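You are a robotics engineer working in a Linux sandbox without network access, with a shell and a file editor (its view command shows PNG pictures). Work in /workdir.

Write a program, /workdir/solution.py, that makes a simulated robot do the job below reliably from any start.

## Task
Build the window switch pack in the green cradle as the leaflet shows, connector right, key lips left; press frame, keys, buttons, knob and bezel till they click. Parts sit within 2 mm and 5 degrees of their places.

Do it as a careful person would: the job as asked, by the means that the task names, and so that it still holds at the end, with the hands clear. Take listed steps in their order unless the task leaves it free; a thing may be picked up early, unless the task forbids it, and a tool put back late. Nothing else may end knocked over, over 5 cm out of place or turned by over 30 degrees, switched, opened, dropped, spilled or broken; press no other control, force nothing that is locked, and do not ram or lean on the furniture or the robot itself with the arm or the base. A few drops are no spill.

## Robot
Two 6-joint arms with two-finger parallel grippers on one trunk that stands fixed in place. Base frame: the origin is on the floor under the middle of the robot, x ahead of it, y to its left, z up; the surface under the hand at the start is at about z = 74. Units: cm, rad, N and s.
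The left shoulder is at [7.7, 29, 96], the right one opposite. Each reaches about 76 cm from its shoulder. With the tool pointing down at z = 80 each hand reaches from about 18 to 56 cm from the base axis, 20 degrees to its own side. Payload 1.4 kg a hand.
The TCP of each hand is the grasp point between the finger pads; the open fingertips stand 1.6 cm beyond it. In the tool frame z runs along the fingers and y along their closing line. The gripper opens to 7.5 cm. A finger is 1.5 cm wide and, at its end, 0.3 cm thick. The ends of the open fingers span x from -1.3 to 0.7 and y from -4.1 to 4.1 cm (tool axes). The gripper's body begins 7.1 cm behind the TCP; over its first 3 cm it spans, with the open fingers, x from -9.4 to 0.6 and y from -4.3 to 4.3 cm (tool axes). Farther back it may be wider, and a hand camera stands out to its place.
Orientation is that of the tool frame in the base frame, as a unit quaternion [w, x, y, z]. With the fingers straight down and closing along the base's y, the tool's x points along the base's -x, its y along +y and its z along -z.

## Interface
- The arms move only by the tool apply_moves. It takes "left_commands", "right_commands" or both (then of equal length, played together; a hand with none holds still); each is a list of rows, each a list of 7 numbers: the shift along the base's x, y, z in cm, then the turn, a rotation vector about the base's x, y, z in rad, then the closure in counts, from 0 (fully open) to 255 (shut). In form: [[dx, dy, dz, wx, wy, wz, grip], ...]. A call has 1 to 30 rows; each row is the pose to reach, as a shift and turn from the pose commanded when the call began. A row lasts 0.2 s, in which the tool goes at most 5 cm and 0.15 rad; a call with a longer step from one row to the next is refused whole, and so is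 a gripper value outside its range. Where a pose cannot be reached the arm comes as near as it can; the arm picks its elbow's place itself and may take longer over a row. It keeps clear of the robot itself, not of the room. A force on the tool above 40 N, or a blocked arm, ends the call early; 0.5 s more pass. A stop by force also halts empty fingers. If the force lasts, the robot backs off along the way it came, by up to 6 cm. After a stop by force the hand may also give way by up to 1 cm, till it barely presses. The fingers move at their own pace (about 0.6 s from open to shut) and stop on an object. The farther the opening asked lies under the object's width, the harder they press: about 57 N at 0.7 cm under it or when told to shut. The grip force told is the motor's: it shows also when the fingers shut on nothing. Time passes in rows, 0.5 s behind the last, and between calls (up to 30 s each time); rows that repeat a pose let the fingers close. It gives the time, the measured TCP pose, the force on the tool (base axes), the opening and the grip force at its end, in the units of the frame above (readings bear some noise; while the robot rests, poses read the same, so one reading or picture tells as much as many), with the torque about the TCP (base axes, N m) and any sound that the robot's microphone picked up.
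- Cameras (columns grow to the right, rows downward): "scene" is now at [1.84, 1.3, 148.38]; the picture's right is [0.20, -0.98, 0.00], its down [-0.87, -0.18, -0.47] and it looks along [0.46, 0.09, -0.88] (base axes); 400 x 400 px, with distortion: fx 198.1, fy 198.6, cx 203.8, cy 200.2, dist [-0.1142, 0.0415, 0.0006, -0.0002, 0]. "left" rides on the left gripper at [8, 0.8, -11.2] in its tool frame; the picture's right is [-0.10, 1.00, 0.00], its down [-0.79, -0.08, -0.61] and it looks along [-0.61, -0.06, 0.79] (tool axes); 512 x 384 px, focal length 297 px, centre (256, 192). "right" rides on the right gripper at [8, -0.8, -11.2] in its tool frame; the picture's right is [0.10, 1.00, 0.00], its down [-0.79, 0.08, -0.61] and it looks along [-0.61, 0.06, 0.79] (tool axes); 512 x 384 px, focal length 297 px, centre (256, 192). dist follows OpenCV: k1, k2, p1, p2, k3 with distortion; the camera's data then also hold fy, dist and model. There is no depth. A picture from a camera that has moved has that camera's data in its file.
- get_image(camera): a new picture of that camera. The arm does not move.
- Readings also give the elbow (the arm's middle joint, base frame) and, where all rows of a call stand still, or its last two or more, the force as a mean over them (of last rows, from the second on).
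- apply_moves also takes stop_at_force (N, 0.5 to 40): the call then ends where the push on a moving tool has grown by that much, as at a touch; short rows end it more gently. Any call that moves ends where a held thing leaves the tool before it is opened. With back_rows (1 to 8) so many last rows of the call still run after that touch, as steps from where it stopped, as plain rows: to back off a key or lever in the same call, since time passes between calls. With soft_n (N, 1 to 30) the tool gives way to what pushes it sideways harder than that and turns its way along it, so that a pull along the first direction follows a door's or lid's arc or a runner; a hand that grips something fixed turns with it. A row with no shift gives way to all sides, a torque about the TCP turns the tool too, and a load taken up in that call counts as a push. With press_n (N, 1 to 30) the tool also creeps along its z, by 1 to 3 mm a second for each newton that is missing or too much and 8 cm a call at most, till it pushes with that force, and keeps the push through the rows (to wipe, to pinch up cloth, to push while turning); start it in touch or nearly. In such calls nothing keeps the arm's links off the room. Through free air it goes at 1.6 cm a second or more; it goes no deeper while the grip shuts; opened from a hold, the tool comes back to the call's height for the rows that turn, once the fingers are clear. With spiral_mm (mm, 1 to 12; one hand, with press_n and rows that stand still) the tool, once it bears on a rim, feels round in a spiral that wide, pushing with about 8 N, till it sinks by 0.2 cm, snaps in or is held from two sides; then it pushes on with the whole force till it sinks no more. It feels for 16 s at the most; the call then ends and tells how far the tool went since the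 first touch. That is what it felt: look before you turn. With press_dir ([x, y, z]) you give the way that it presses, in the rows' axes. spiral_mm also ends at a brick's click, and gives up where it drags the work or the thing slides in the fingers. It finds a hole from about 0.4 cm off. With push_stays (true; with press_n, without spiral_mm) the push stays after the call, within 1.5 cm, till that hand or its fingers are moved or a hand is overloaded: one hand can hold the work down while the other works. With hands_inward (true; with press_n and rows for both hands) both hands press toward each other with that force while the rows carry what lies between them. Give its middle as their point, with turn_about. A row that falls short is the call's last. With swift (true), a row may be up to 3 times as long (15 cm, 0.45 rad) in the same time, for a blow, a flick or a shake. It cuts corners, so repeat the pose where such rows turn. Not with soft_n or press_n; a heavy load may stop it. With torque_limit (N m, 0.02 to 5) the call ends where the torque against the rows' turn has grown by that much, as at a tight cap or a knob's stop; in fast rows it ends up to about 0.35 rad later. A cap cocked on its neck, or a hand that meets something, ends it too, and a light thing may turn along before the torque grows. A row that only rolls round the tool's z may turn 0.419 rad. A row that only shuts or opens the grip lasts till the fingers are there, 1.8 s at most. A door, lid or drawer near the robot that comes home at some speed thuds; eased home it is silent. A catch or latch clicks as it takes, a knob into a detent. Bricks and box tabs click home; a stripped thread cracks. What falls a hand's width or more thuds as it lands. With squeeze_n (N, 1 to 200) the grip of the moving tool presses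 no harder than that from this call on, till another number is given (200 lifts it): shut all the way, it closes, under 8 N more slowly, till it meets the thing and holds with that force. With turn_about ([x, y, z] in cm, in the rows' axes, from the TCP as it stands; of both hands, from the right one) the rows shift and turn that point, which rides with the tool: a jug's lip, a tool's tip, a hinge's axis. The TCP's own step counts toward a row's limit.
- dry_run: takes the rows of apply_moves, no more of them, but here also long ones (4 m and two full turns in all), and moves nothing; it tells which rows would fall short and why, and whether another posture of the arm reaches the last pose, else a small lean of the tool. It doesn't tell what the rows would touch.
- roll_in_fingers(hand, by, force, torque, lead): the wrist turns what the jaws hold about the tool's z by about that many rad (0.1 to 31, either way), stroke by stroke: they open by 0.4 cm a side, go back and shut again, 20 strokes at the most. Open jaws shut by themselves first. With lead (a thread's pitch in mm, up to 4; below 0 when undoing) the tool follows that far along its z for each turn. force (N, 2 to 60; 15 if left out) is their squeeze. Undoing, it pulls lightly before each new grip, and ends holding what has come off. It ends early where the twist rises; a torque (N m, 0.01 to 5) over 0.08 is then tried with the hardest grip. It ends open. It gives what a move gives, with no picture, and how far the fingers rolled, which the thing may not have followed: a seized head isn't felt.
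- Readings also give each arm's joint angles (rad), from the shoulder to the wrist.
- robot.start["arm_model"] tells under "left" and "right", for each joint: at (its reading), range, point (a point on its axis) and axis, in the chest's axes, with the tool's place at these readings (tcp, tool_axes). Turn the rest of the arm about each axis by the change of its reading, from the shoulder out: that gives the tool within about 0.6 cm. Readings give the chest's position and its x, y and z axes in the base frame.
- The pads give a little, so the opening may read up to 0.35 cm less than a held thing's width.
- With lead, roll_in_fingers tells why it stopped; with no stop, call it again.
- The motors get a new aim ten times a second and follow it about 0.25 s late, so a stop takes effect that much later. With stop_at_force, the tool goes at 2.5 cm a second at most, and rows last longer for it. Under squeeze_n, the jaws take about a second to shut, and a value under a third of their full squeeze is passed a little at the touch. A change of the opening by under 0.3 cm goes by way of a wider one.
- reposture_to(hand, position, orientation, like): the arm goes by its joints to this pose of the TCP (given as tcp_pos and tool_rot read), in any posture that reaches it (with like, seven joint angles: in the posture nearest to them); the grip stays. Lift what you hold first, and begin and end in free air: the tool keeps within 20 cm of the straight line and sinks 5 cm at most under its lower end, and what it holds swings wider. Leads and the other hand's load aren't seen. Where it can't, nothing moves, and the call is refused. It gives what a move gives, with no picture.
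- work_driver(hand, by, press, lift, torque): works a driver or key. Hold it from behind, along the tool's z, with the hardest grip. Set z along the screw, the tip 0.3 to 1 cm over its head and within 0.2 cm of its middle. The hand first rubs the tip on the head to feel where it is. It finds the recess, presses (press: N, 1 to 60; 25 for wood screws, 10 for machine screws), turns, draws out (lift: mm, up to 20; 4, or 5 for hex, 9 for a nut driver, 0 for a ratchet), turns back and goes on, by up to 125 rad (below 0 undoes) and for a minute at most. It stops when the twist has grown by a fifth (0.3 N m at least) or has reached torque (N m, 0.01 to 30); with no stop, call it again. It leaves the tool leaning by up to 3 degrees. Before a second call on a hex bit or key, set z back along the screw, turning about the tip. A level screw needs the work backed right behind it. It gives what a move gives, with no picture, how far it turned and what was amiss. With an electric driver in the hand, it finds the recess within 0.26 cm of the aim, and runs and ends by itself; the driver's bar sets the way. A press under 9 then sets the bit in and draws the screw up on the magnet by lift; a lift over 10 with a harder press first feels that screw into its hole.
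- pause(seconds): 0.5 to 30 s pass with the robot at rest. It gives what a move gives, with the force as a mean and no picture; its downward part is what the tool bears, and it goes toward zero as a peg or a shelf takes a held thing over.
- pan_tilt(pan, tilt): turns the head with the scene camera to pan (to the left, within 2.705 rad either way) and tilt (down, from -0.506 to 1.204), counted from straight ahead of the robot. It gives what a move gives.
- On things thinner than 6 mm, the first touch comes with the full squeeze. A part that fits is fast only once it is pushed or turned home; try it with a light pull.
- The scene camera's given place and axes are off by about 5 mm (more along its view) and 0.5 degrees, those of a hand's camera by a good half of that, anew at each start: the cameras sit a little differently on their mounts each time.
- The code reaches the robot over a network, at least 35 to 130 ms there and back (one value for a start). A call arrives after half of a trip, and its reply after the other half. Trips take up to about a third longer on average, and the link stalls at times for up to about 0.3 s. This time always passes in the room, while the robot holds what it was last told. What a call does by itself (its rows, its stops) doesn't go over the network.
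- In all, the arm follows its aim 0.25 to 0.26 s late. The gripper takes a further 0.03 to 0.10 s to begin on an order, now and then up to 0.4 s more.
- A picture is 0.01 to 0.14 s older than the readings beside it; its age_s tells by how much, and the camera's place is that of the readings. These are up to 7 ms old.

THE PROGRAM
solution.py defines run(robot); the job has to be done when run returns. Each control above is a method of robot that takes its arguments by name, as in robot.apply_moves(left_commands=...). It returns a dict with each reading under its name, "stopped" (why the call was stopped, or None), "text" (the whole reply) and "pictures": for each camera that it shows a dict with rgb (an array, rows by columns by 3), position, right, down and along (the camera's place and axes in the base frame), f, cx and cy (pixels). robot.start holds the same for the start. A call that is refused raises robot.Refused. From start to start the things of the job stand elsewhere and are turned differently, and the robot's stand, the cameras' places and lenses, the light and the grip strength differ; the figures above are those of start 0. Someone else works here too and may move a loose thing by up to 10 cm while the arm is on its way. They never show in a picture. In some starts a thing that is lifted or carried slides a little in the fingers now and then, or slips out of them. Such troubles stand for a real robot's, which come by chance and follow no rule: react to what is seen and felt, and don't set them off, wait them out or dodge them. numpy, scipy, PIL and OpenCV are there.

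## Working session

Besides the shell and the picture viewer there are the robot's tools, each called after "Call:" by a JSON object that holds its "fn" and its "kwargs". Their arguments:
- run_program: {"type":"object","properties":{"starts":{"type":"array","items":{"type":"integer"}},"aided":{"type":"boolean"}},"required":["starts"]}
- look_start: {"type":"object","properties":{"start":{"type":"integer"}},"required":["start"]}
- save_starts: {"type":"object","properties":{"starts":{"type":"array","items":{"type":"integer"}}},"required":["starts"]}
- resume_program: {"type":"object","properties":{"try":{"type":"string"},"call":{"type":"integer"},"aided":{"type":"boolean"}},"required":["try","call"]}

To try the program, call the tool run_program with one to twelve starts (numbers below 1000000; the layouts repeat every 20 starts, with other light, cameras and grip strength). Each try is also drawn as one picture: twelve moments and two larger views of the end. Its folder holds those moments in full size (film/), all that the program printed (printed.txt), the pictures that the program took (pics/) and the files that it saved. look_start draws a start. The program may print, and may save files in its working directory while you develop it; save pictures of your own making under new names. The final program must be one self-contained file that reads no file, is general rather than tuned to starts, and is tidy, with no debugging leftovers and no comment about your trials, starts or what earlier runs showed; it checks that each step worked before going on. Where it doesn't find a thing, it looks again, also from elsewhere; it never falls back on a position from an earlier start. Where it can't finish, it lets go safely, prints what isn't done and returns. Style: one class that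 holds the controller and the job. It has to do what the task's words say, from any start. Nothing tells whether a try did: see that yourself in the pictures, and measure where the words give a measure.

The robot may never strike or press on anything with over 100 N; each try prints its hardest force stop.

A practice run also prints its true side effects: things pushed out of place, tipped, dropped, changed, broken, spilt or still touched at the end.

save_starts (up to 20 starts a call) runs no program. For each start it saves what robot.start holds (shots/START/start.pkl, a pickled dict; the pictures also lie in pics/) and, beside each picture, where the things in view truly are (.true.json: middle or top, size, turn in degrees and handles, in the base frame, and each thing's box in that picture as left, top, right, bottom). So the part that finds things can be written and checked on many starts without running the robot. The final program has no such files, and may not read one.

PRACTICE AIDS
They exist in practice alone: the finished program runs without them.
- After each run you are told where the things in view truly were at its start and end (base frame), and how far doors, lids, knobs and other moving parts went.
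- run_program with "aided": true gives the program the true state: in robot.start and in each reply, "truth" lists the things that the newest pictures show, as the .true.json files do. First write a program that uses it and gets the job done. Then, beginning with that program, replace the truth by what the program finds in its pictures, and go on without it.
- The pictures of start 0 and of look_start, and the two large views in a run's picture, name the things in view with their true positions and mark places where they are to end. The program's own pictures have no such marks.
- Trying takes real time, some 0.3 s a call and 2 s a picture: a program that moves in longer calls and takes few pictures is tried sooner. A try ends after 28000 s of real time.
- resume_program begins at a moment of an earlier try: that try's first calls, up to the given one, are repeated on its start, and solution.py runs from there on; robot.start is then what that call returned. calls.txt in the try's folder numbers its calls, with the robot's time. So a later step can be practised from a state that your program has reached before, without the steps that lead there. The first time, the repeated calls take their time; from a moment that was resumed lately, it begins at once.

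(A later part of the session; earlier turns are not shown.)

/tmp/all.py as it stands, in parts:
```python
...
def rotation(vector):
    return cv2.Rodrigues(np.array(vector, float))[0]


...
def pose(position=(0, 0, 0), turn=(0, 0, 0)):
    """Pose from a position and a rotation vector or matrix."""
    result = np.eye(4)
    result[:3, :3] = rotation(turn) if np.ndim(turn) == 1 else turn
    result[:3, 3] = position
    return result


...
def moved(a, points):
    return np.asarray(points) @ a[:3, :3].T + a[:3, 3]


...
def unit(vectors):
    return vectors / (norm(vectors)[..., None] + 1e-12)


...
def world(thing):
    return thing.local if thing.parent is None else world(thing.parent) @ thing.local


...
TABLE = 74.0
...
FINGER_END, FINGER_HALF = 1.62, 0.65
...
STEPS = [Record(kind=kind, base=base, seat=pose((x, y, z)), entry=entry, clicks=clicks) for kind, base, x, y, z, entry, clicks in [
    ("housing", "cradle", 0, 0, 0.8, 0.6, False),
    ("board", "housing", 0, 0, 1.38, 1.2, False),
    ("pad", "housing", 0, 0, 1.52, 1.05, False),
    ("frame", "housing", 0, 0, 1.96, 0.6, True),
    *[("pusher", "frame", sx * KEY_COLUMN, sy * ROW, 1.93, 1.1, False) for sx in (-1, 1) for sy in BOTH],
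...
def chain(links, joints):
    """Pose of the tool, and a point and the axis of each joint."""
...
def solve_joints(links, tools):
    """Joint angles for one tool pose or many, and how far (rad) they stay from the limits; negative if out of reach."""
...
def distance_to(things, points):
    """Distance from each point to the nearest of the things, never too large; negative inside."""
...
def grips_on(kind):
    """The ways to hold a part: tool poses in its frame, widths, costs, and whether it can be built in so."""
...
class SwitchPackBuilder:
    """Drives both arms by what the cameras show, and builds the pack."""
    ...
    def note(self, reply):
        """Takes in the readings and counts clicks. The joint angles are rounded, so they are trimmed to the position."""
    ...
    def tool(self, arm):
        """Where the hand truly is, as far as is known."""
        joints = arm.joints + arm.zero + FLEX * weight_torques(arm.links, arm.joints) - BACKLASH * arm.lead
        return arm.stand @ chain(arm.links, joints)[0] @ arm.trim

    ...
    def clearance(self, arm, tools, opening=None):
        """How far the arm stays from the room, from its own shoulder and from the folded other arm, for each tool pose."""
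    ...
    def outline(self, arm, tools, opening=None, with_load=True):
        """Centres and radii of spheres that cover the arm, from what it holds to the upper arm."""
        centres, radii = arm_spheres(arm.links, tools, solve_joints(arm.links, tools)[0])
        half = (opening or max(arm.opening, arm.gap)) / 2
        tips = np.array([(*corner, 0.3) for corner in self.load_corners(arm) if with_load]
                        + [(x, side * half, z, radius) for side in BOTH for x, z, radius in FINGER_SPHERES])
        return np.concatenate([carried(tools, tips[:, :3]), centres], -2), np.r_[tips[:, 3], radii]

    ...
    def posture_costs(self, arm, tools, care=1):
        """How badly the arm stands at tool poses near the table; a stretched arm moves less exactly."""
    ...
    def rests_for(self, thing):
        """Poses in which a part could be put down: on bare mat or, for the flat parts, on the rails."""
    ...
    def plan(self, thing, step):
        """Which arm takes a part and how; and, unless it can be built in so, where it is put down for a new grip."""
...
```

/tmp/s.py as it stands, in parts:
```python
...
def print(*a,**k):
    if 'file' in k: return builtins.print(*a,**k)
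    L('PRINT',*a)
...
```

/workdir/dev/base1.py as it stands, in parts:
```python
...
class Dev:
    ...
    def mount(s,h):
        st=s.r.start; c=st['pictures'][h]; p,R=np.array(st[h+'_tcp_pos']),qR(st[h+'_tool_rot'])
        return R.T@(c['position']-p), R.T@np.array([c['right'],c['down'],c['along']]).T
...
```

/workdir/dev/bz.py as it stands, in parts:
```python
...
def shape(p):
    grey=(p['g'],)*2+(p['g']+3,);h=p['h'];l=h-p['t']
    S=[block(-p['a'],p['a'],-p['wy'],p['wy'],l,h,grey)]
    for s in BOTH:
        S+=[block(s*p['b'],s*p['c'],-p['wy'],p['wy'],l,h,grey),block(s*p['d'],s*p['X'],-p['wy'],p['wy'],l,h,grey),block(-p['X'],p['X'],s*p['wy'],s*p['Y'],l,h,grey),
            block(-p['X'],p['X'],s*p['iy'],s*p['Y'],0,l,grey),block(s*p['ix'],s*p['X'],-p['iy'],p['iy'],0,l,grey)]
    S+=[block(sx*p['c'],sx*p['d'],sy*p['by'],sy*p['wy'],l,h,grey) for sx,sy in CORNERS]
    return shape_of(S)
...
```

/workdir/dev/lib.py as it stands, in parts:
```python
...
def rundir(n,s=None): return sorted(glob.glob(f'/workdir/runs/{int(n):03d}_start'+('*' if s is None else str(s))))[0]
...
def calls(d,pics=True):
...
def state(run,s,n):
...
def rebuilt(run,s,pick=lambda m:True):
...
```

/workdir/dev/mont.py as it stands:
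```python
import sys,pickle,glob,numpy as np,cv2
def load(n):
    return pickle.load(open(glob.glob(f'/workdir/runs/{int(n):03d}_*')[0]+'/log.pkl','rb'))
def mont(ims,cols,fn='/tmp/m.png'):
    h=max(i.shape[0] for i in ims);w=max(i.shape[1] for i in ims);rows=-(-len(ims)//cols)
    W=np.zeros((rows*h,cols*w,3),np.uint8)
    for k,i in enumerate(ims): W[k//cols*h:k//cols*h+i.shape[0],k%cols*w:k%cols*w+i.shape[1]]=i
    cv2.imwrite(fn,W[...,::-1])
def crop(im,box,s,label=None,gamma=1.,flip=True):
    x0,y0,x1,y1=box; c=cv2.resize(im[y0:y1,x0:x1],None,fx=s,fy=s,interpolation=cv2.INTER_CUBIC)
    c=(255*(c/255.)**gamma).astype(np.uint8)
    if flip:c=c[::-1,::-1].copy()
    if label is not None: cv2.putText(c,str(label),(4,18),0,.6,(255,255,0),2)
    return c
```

```bash
cd /workdir/dev && cat > t.py <<'EOF'
from lib import *
C=calls(rundir(25,2),False)
for c in C:
    if c[0] in('apply_moves',) and 379<c[2]['n']<390: o=c[2];print(o['n'],o['left_tcp_pos'],o['left_ft_force'],o['left_joint angles'],o['left_elbow'],o['right_tcp_pos'],o['left_finger_gap'],[k for k in o if 'lean' in k or 'touch' in k])
for x in o['truth']: 
    if 'bezel' in x['name'] or 'silver' in x['name']: print(x['name'],x['centre'],x['yaw'],x['tilt'],x['foot_top_z'])
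C=calls(rundir(25,5),False)
for c in C:
    if c[0] in('apply_moves',) and 296<c[2]['n']<300: o=c[2];print(o['n'],o['right_tcp_pos'],o['right_ft_force'],o['right_joint angles'],o['right_elbow'],o['left_tcp_pos'])
EOF
python3 t.py; S=520 python3 show.py 25 2 379:xx 382:xx; cp /tmp/m.png /tmp/a.png; python3 -c "
import cv2,numpy as np,glob
f=sorted(glob.glob('/workdir/runs/025_start2/film/*'));print(f[-3:])
cv2.imwrite('/tmp/m.png',np.hstack([cv2.imread('/tmp/a.png'),cv2.resize(cv2.imread(f[-1]),(640,520))]))"
```

```text
380 [47.33, 4.59, 84.28] [-4.1, 2.7, -0.6] [0.541, 0.773, 0.0, 1.292, 0.803, 1.73, 0.813] [23.52, 19.52, 114.88] [23.25, -44.47, 101.07] 3.7 []
381 [52.45, 1.02, 78.65] [3.5, -1.2, -1.2] [0.599, 1.262, 0.0, 0.592, 1.173, 1.957, 1.464] [28.4, 14.68, 104.01] [23.25, -44.47, 101.07] 3.7 []
383 [53.8, 0.07, 78.73] [0.8, -0.5, 0.3] [0.62, 1.319, 0.0, 0.485, 1.197, 2.025, 1.6] [28.51, 14.02, 102.62] [23.26, -44.46, 101.07] 3.7 []
386 [52.18, 0.98, 78.19] [6.5, -4.6, -1.3] [0.621, 1.311, 0.0, 0.513, 1.251, 2.025, 1.602] [28.41, 13.99, 102.81] [23.26, -44.46, 101.07] 3.7 []
387 [53.17, 0.12, 80.04] [4.8, -2.8, -1.6] [0.625, 1.293, 0.0, 0.482, 1.243, 2.026, 1.607] [28.2, 13.99, 103.2] [23.26, -44.47, 101.07] 3.7 []
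389 [51.94, 1.18, 76.58] [-0.7, -1.0, 1.9] [0.627, 1.354, 0.0, 0.492, 1.257, 2.042, 1.611] [28.5, 13.7, 101.7] [23.26, -44.46, 101.07] 3.7 []
silver window key [54.5, 1.0, 74.9] 58.0 0 [74.0, 75.8]
silver window key [65.5, 6.8, 74.9] -97.0 0 [74.0, 75.8]
grey trim bezel [61.7, 7.0, 75.6] -169.0 19 [74.0, 77.3]
297 [28.28, -50.46, 79.84] [1.0, -2.1, -2.8] [-1.185, 0.689, 0.0, 2.0, 0.749, 0.939, 1.052] [13.1, -47.4, 116.4] [22.41, 43.99, 101.3]
299 [28.06, -49.86, 84.13] [0.9, -1.9, 0.1] [-1.145, 0.599, 0.0, 1.908, 0.981, 1.007, 0.946] [13.01, -45.42, 117.79] [22.42, 43.98, 101.31]
['/workdir/runs/025_start2/film/09_658s.png', '/workdir/runs/025_start2/film/10_799s.png', '/workdir/runs/025_start2/film/11_845s.png']
```

View /tmp/m.png

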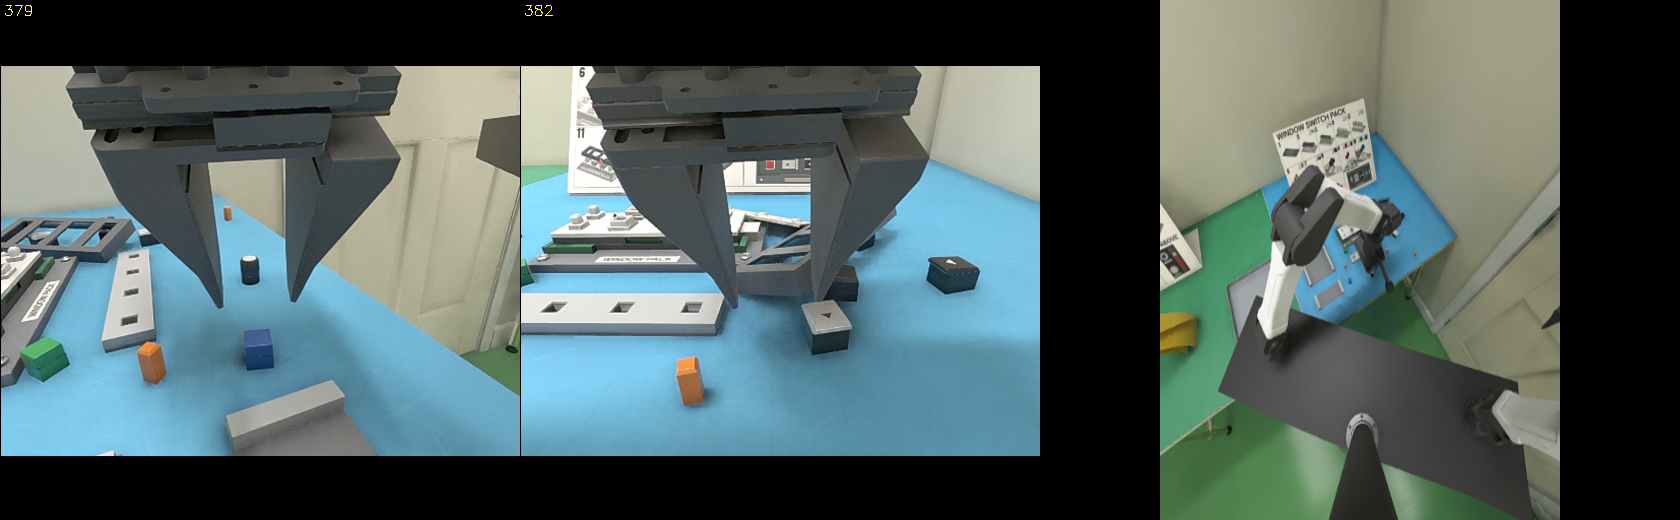

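```bash
cd /workdir/dev && cat > t.py <<'EOF'
from lib import *
for n in (380,382,385,386,388):
    b=state(25,2,n);a=b.arms[0];c=b.next;o=c[2]
    print(n,c[0],a.joints,np.array(c[1]['left_commands'])[[0,min(4,len(c[1]['left_commands'])-1),min(7,len(c[1]['left_commands'])-1),-1],:6].round(2).tolist(),len(c[1]['left_commands']))
    if n==382: print(o['text'][:900])
EOF
python3 t.py; python3 -c "
import cv2,glob
f=sorted(glob.glob('/workdir/runs/025_start2/film/*'));a=cv2.imread(f[-2]);h,w=a.shape[:2];print(h,w)
cv2.imwrite('/tmp/m.png',cv2.resize(a[int(.2*h):int(.75*h),int(.15*w):int(.85*w)],None,fx=2.5,fy=2.5,interpolation=cv2.INTER_CUBIC))"
```

```text
380 apply_moves [0.54 0.77 1.29 0.8  1.73 0.81] [[1.21, -0.87, -0.08, 0.01, -0.01, 0.12], [4.8, -3.46, -0.36, 0.04, -0.08, 0.47], [4.14, -3.03, -2.97, 0.11, -0.06, 0.56], [6.16, -4.45, -2.89, 0.02, -0.14, 0.57]] 16
382 apply_moves [0.6  1.26 0.59 1.17 1.96 1.46] [[-0.67, 0.48, -3.23, 0.04, 0.05, 0.01], [-3.64, 2.3, -7.62, 0.12, 0.18, 0.08], [-3.68, 2.27, -7.69, 0.11, 0.18, 0.09], [-3.68, 2.27, -7.69, 0.11, 0.18, 0.09]] 8
time: 798.2
left_tcp_pos: [53.8, 0.07, 78.73]
left_tool_rot: [0.232, -0.472, 0.85, 0.039]
left_ft_force: [0.8, -0.5, 0.3]
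left_torque: [0.0, 0.01, 0.02]
left_finger_gap: 3.7
left_grip_force: 0.0
left_joint angles: [0.62, 1.319, 0.0, 0.485, 1.197, 2.025, 1.6]
left_elbow: [28.51, 14.02, 102.62]
right_tcp_pos: [23.26, -44.46, 101.07]
right_tool_rot: [0.072, 0.348, 0.935, -0.01]
right_ft_force: [-0.7, -0.9, -0.8]
right_torque: [-0.02, 0.01, -0.01]
right_finger_gap: 6.6
right_grip_force: 0.0
right_joint angles: [-0.721, -0.134, 0.0, 1.815, 1.319, 1.539, -0.003]
right_elbow: [4.8, -28.99, 122.22]
left joints allow a turn about the tool's z of: [0.0, -0.349]
chest position: [-0.0, 0.01, 96.0]
chest axes: [[1.0, 0.0001, 0.0001], [-0.0001, 1.0, 0.0], [-0.0001, 0.0, 1.0]]
head pan, tilt: [0.251, 1.072]
stops so far: 1, the hardest at 40 N
stopped in row 8 (left hand): the force on the tool passed 
385 apply_moves [0.62 1.32 0.48 1.18 2.03 1.6 ] [[0.67, -0.65, 1.23, -0.02, -0.04, 0.01], [-2.87, 1.94, -2.84, 0.1, 0.13, 0.01], [-2.05, 1.37, 2.36, 0.06, 0.07, 0.01], [-2.07, 1.39, 2.51, 0.06, 0.07, 0.01]] 10
386 apply_moves [0.62 1.31 0.51 1.25 2.02 1.6 ] [[0.23, -0.31, 0.96, -0.01, -0.03, 0.01], [0.23, -0.31, 0.96, -0.01, -0.03, 0.01], [0.23, -0.31, 0.96, -0.01, -0.03, 0.01], [0.23, -0.31, 0.96, -0.01, -0.03, 0.01]] 3
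388 apply_moves [0.62 1.28 0.5  1.23 2.03 1.61] [[-0.1, 0.04, -0.2, 0.01, 0.0, 0.01], [-2.22, 1.62, 2.15, 0.07, 0.08, 0.01], [-0.44, 3.54, 7.06, -0.02, 0.03, -0.02], [-29.42, 44.64, 21.63, -0.12, 0.26, -0.36]] 26
400 640
```

View /tmp/m.png

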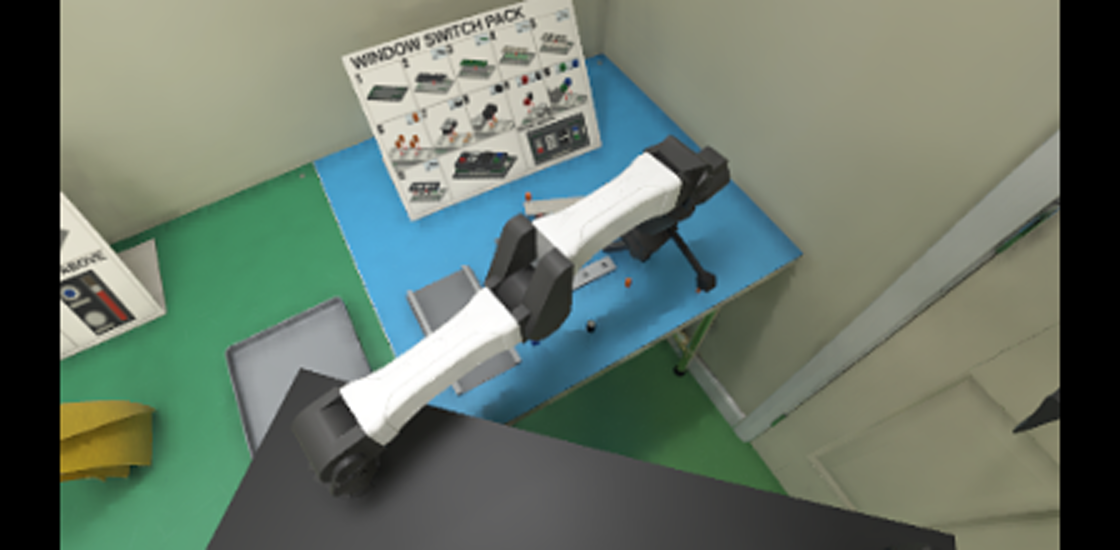

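```bash
cd /workdir/dev && cat > aims.py <<'EOF'
from lib import *
run,s,h,a0,a1=sys.argv[1:6];C=calls(rundir(run,s),False)
class R: start=C[0][2]
b=SwitchPackBuilder(R);a=b.arms[h=='right'];aim=None
for c in C[1:]:
    if c[0]=='mark':
        if c[1]['tag']=='look' and int(a0)<=c[1]['n']<=int(a1): H=c[1]['arms'][h=='right']['hand'];print('   look',c[1]['n'],(c[1]['arms'][h=='right']['zero']*1e3).round(),'det %.1e %.1e'%(np.linalg.det(H)-1,np.linalg.det(c[1]['bench'])-1),['%s %.0e'%(t['kind'][:3],np.linalg.det(t['pose'])-1) for t in c[1]['things'] if abs(np.linalg.det(t['pose'])-1)>1e-6])
        continue
    if c[0]=='get_image': continue
    b.note(c[2])
    if c[0]=='reposture_to' and c[1]['hand']==h:
        q=np.array(c[1]['orientation']);aim=pose(c[1]['position'],unit(q[1:])*2*np.arccos(q[0]))
    if c[0]=='apply_moves' and h+'_commands' in c[1] and aim is not None:
        r=c[1][h+'_commands'][-1];aim=pose(aim[:3,3]+r[:3],rotation(r[3:6])@aim[:3,:3])
        if int(a0)<=c[2]['n']<=int(a1): print(c[2]['n'],len(c[1][h+'_commands']),a.joints,((solve_joints(a.links,aim)[0]-a.joints)*1e3).round())
    if c[2].get('stopped'): aim=chain(a.links,a.joints)[0]
print(a.links.crook)
EOF
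python3 aims.py 25 2 left 375 386
```

```text
375 9 [ 0.4   0.28  2.56 -0.21  1.22 -0.63] [ -6.  19.   3. -14. -12. -13.]
376 5 [ 0.4   0.28  2.56 -0.21  1.22 -0.63] [-3. 25.  0. -5. -6. -5.]
377 5 [ 0.4   0.29  2.56 -0.21  1.22 -0.63] [-3.  3.  5. -7. -4. -4.]
378 7 [ 0.4   0.15  2.53 -0.04  1.22 -0.63] [ -1. -13. -15.   6.  -9.  -9.]
   look 379 [-0. 12. -3. 70. 48. 43.] det 6.7e-16 2.2e-16 []
380 16 [0.54 0.77 1.29 0.8  1.73 0.81] [  3.  26. -16.  29.  15.  38.]
381 16 [0.6  1.26 0.59 1.17 1.96 1.46] [  5. -34.  -0. -14.   8.   8.]
   look 382 [-0. 13. -4. 71. 48. 43.] det 1.1e-15 2.2e-16 []
383 8 [0.62 1.32 0.49 1.2  2.03 1.6 ] [-13. 156. -96. 169. -66. -25.]
386 10 [0.62 1.31 0.51 1.25 2.02 1.6 ] [   2.    2. -124.  145.   13.    9.]
0.2403705970769117
```

```bash
cd /workdir/dev && python3 aims.py 25 5 right 297 299; cat > t.py <<'EOF'
from lib import *
for b,m,V in rebuilt(25,5,lambda m:m['n']==298): pass
s=state(25,5,299);a=b.arms[1];a.joints=s.arms[1].joints;T=b.tool(a);c,r=b.outline(a,T)
print(b.mat,b.bench.local[:3,3]);print(T);print(c[-10:]);print([(distance_to([x],c)-r).min().round(1) for x in b.room],'cam',(T@a.mount.local)[:3,3],b.clearance(a,T[None]))
print(np.array(state(25,5,298).next[1]['right_commands'])[::3].round(2))
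EOF
python3 t.py; python3 -c "
import cv2,glob
f=sorted(glob.glob('/workdir/runs/025_start5/film/*'));print(f[-4:]);a=cv2.imread(f[-2]);h,w=a.shape[:2]
cv2.imwrite('/tmp/m.png',cv2.resize(a[:,int(.15*w):int(.85*w)],None,fx=1.6,fy=1.6,interpolation=cv2.INTER_CUBIC))"
```

```text
297 7 [-1.18  0.69  2.    0.75  0.94  1.05] [ -2. -19.   2.  14. -11.   8.]
   look 298 [-4.  6.  7. 16. 12. 21.] det -1.2e-15 0.0e+00 []
299 20 [-1.15  0.6   1.91  0.98  1.01  0.95] [  525.   162.  -401.   282.   659. -1072.]
0.2403447016860812
[[-33.  -26.5]
 [ 40.5  44. ]] [ 50.63 -29.74  74.  ]
[[  0.48   0.8    0.36  28.06]
 [  0.63  -0.6    0.5  -49.37]
 [  0.62  -0.01  -0.79  83.76]
 [  0.     0.     0.     1.  ]]
[[ 13.11 -45.55 117.66]
 [ 14.69 -49.   114.34]
 [ 16.26 -52.45 111.01]
 [ 17.84 -55.91 107.69]
 [ 19.42 -59.36 104.37]
 [ 21.   -62.81 101.05]
 [  6.   -30.    96.  ]
 [  7.78 -33.89 101.41]
 [  9.55 -37.77 106.83]
 [ 11.33 -41.66 112.24]]
[np.float64(5.7), np.float64(39.9), np.float64(3.3), np.float64(70.0)] cam [ 27.55 -49.59  97.3 ] [3.27]
[[  0.06  -0.11   1.01  -0.01  -0.01   0.   147.  ]
 [  0.39  -0.34   4.56  -0.02  -0.01   0.01 147.  ]
 [ -0.1    0.35   3.16  -0.11   0.04   0.31 147.  ]
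 [  0.13   0.54   3.23  -0.22   0.05   0.65 147.  ]
 [  0.37   0.74   3.2   -0.3    0.05   1.01 147.  ]
 [  0.62   0.94   3.11  -0.36   0.04   1.37 147.  ]
 [  0.88   1.15   3.11  -0.38   0.02   1.75 147.  ]]
['/workdir/runs/025_start5/film/08_494s.png', '/workdir/runs/025_start5/film/09_606s.png', '/workdir/runs/025_start5/film/10_653s.png', '/workdir/runs/025_start5/film/11_672s.png']
```

```bash
cd /workdir/dev && cat > t.py <<'EOF'
from lib import *
for b,m,V in rebuilt(25,5,lambda m:m['n']==298): pass
s=state(25,5,299);a=b.arms[1];a.joints=s.arms[1].joints;T=b.tool(a);c,r=b.outline(a,T)
print(a.links.pivot,a.links.wrist,moved(T,a.links.pivot),c[-14:-10])
print(s.reply['text'][-500:])
for d in sorted(glob.glob('/workdir/runs/02[3-5]_start*')):
    m=[c[1] for c in calls(d,False) if c[0]=='mark' and c[1]['tag']=='look'][10];print(d[-11:].split('start')[1],m['mat'][1],end=';')
EOF
python3 t.py;python3 -c "
import cv2,glob,numpy as np
f=sorted(glob.glob('/workdir/runs/025_start5/film/*'));a=cv2.imread(f[-3]);h,w=a.shape[:2]
cv2.imwrite('/tmp/m.png',cv2.resize(a[:,int(.18*w):int(.82*w)],None,fx=1.8,fy=1.8,interpolation=cv2.INTER_CUBIC))"
```

```text
[ -4.4    0.01 -16.63] 7.408668106046939 [ 19.9  -60.41  94.13] [[ 21.22 -58.6   91.28]
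 [ 19.76 -60.59  94.42]
 [ 25.16 -53.4   95.76]
 [ 27.78 -49.94  98.01]]
inger_gap: 3.19
right_grip_force: 0.0
right_joint angles: [-1.145, 0.599, 0.0, 1.908, 0.981, 1.007, 0.946]
right_elbow: [13.01, -45.42, 117.79]
right joints allow a turn about the tool's z of: [1.047, -3.142]
the right forearm leant on something, up to 19 N
chest position: [0.01, 0.01, 95.98]
chest axes: [[1.0, 0.0, 0.0], [0.0, 1.0, 0.0], [0.0, 0.0, 1.0]]
head pan, tilt: [-0.422, 1.021]
stops so far: 1
stopped in row 8 (right hand): the arm was blocked; the commanded pose is now the measured oneTraceback (most recent call last):
  File "/workdir/dev/t.py", line 7, in <module>
    m=[c[1] for c in calls(d,False) if c[0]=='mark' and c[1]['tag']=='look'][10];print(d[-11:].split('start')[1],m['mat'][1],end=';')
      ~~~~~~~~~~~~~~~~~~~~~~~~~~~~~~~~~~~~~~~~~~~~~~~~~~~~~~~~~~~~~~~~~~~~~~^^^^
IndexError: list index out of range
```

View /tmp/m.png

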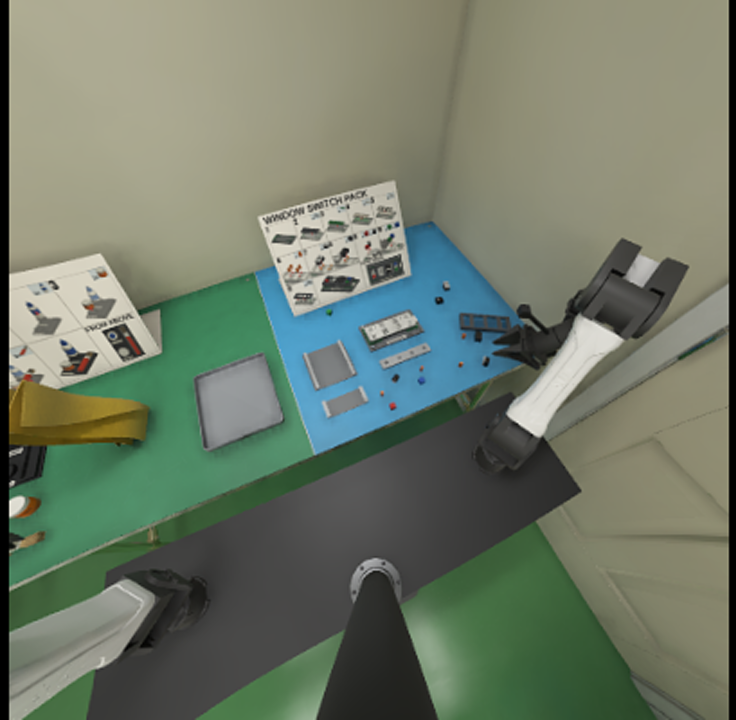

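```bash
cd /workdir/dev && cat > t.py <<'EOF'
from lib import *
for s,n,k in ((5,310,'knob'),(4,None,'green button')):
  for b,m,V in rebuilt(25,s,lambda m:any(t['kind']==k and t['pose'][2,2]<.5 and not t['held'] for t in m['things'])):
    t=[t for t in b.things if t.kind==k][0];g=grips_on(k);T=world(t)@g.tools
    low=T[:,2,3]+FINGER_END*T[:,2,2]-FINGER_HALF*abs(T[:,2,0]);c=np.array([b.posture_costs(a,T) for a in b.arms])
    print(m['n'],len(T),np.isfinite(c).sum(),(np.isfinite(c)&(low>TABLE-.06)).sum(),len(b.rests_for(t)))
    b.built=[t for t in b.things if t.step];st=[x for x in STEPS if x.kind==k][0];b.base_of=lambda s:b.cradle
    t0=time.time();p=b.plan(t,st);print(p.cost,time.time()-t0);break
  sv=[c[1] for c in calls(rundir(25,s),False) if c[0]=='mark' and c[1]['tag']=='survey'];print([(x['n'],x['bare'].sum()) for x in sv])
EOF
python3 t.py
```

```text
180 552 17 17 1500
inf 1.1710128784179688
[(7, np.int64(208)), (45, np.int64(569)), (175, np.int64(605)), (271, np.int64(634)), (302, np.int64(775)), (308, np.int64(774)), (331, np.int64(771))]
[(7, np.int64(469)), (70, np.int64(606)), (82, np.int64(769)), (93, np.int64(777)), (103, np.int64(782)), (113, np.int64(807)), (397, np.int64(766)), (435, np.int64(755)), (474, np.int64(796)), (486, np.int64(795)), (498, np.int64(798)), (522, np.int64(797)), (576, np.int64(757)), (588, np.int64(744)), (618, np.int64(767))]
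```

```bash
cd /workdir/dev && wc -l src/*.py && cat src/h_plan.py
```

```text
   151 src/a_geo.py
   209 src/b_shapes.py
   194 src/c_vis.py
   258 src/d_find.py
   184 src/e_kin.py
   288 src/f_move.py
   478 src/g_see.py
   124 src/h_plan.py
   480 src/i_job.py
  2366 total

    # ---------------------------------------------------------------------------------------------------- planning

    def seat(self, step):
        """Where a part belongs, given where the part that guides it has been seen."""
        base = world(self.base_of(step))
        return pose((*base[:2, 3], TABLE), (0, 0, heading(base))) @ step.seat

    def base_of(self, step):
        return next(thing for thing in [self.cradle] + self.built if thing.kind == step.base)

    def besides(self, thing):
        return [other for other in self.things if other is not thing]

    def posture_costs(self, arm, tools, care=1):
        """How badly the arm stands at tool poses near the table; a stretched arm moves less exactly."""
        cost = np.full(tools.shape[:-2], np.inf)
        over_table = (tools[..., 2, :3] @ HAND_SPHERES[:, :3].T - HAND_SPHERES[:, 3]).min(-1) + tools[..., 2, 3] - TABLE
        possible = (over_table > 0.4) & (tools[..., 2, 2] < 0)
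        if possible.any():
            _, slack, bend = self.reach(arm, tools[possible])
            reached = (slack > 0.05) & (bend > 0.25)
            possible[possible] = reached
            room = np.minimum(self.clearance(arm, tools[possible], NARROW), over_table[possible])
            cost[possible] = (care * 0.25 / bend[reached] ** 2 + 3 * np.maximum(0.25 - slack[reached], 0)
                              + np.maximum(1.3 - room, 0) + np.where(room > 0.2, 0, np.inf))
        return cost + care * (tools[..., 2, 0] + 0.2) ** 2

    def finger_room(self, tool, width, obstacles):
        """The opening that leaves the fingers most room between the part and the obstacles, and that room."""
        openings = np.minimum(width + np.array([0.35, 0.6, 0.9, 1.3, 1.8]), OPEN)
        points = np.array([moved(tool, finger_points(opening)) for opening in openings])
        distances = np.minimum(distance_to(obstacles + self.room[1:2], points), distance_to(self.room[:1], points + (0, 0, HOVER)) - 0.8)
        rooms = np.minimum(distances.min(1), (openings - width) / 2)
        return openings[(rooms + 0.02 * openings).argmax()], rooms.max()

    def crowding_cost(self, tool, width, obstacles):
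        """How badly other things stand in the way of a grip."""
        hand_room = (distance_to(obstacles, moved(tool, HAND_SPHERES[:, :3])) - HAND_SPHERES[:, 3]).min()
        room = min(self.finger_room(tool, width, obstacles)[1], hand_room)
        return 3 * max(0.5 - room, 0) + 20 * max(0.1 - room, 0)

    def rests_for(self, thing):
        """Poses in which a part could be put down: on bare mat or, for the flat parts, on the rails."""
        others, cells = self.besides(thing), self.cells()
        bare = self.bare & self.on_mat(cells, 1)
        spots = self.random.permutation(cells[ndimage.binary_erosion(bare) & (distance_to(others, cells) > 3.3)])
        tumbled = thing.kind not in LONG and world(thing)[2, 2] < 0.8
        turns = [resting(thing.kind, rotation((0, 0, yaw)) @ lie, (0, 0, 0)) for yaw in np.radians(np.arange(0, 360, 15))
                 for lie in [np.eye(3), ON_SIDE, ON_SIDE.T, ON_END, ON_END.T, ON_TOP][:6 if tumbled else 1]]
        rests = (np.array([pose((*spot[:2], TABLE)) for spot in spots]).reshape(-1, 1, 4, 4) @ turns).reshape(-1, 4, 4)
        if thing.kind in LONG:
            footprint = np.array([(x, y, 0.5) for x in np.linspace(thing.shape.low[0], thing.shape.high[0], 12) for y in (-3, -1, 1, 3)])
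            points = carried(rests, footprint)
            index = (moved(inverse(self.bench.local), points)[..., 1::-1] - self.mat[0, ::-1] - 1) / 2
            free = ndimage.map_coordinates(bare, np.moveaxis(index, -1, 0), order=0) & (distance_to(others, points - (0, 0, 0.3)) > 1)
            on_rails = [world(rails) @ pose((0, y, rails.shape.high[2]), (0, 0, yaw)) for rails in others for y in (-3.5, 0, 3.5)
                        for yaw in (0, np.pi) if rails.kind == "rails"]
            on_rails = [rest for rest in on_rails if distance_to([other for other in others if other.kind != "rails"], moved(rest, footprint)).min() > 1]
            return np.array(on_rails + list(self.random.permutation(rests[free.all(1)])[:800]))
        return self.random.permutation(rests)[:1500 if tumbled else 500]

    def plan(self, thing, step):
        """Which arm takes a part and how; and, unless it can be built in so, where it is put down for a new grip."""
        grips, obstacles = grips_on(thing.kind), self.besides(thing)
        place = raised(world(thing), max(0, TABLE - moved(world(thing), box_corners(thing.shape))[:, 2].min()))

        def costs(places, care=1):
            tools = places[:, None] @ grips.tools
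            lowest = tools[..., 2, 3] + FINGER_END * tools[..., 2, 2] - FINGER_HALF * np.abs(tools[..., 2, 0])
            return np.stack([self.posture_costs(arm, tools, care) + np.where(lowest > TABLE - 0.06, 0, np.inf) for arm in self.arms], 1)

        def crowding(where, k):
            return self.crowding_cost(where @ grips.tools[k], grips.widths[k], obstacles)

        def crowding_at_rest(n):
            return crowding(rests[n], k) + crowding(rests[n], (at_rest[n] + grips.costs + onward).min(0).argmin())

        taking = costs(place[None])[0] + grips.costs
        for arm, tool in self.failures:
            taking[int(arm is self.arms[1])] += np.exp(-((place @ grips.tools - tool) ** 2 @ (8, 8, 8, 0.1)).sum(1))
        if thing.kind in LONG and place[2, 2] < 0.6:
            cost, (side, k) = cheapest(taking, lambda _, k: crowding(place, k))
            return Record(thing=thing, arm=self.arms[side], grip=grips.tools[k], width=grips.widths[k], overturned=True, cost=cost)
        onward = direct = costs(self.seat(step)[None], 3)[0] + np.where(grips.final, 0, np.inf)
        cost, (side, k) = cheapest(taking + direct, lambda _, k: crowding(place, k))
        if cost > direct.min() + REGRIP + taking.min() and len(rests := self.rests_for(thing)):
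            by_leaflet = np.maximum(moved(inverse(world(self.room[1])), rests[:, :3, 3])[:, 1] + 10, 0)
            at_rest = costs(rests) + 0.2 * by_leaflet[:, None, None]
            for _ in range(4):
                via = REGRIP + at_rest + (at_rest + grips.costs + onward).min((1, 2), keepdims=True)
                onward = np.minimum(direct, via.min(0))
            cost, (side, k) = cheapest(taking + onward, lambda _, k: crowding(place, k))
        rest = None
        if onward[side, k] < direct[side, k]:
            rest = rests[cheapest(via[:, side, k], crowding_at_rest)[1]]
        return Record(thing=thing, arm=self.arms[side], grip=grips.tools[k], width=grips.widths[k], overturned=False,
                      rest=rest, cost=cost)

    def plan_meeting(self, giver):
        """A pose in the air for a flat part that is held from the wrong side, and the other hand's grip on it there."""
        def is_free(arm, tools):
            tools = np.stack([tools, tools @ STAND_OFF])
            _, slack, bend = self.reach(arm, tools)
            free = (slack > 0.15) & (bend > 0.5) & (carried(tools, HAND_SPHERES[:, :3])[..., 2].min(-1) > CRUISE + 2)
            free[free] = self.clearance(arm, tools[free], OPEN) > 3
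            return free.all(0)

        def cost(plan):
            tool = plan.place @ plan.grip
            room = self.separation(taker, np.array([tool, tool @ STAND_OFF]), plan.place @ own, with_load=False).min()
            return plan.cost + (tool @ taker.mount.local)[2, 2] + max(5 - room, 0)

        taker, thing, own, grips = self.other(giver), giver.held, inverse(giver.held.local), grips_on(giver.held.kind)
        useful = np.flatnonzero((grips.tools[:, 2, 2] < -0.7) & (grips.tools[:, 2, 0] < 0.01) & (grips.widths > 4)
                                & (np.abs(grips.tools[:, 0, 3] - own[0, 3]) > 5.5))
        places = np.array([pose(self.random.uniform((26, -18, CRUISE + 6), (50, 18, CRUISE + 28)), turn)
                           for turn in self.random.normal(0, 1.5, (40000, 3))])
        places = places[is_free(giver, places @ own)]
        options = self.random.permutation(np.argwhere(is_free(taker, places[:, None] @ grips.tools[useful])))[:800]
        if not len(options):
            raise Setback(f"the {thing.kind} cannot be turned over")
        return min((Record(thing=thing, arm=taker, place=places[n], grip=grips.tools[useful[k]] @ pose((0, 0, 0.2)),
                           width=grips.widths[useful[k]], cost=grips.costs[useful[k]]) for n, k in options), key=cost)
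```

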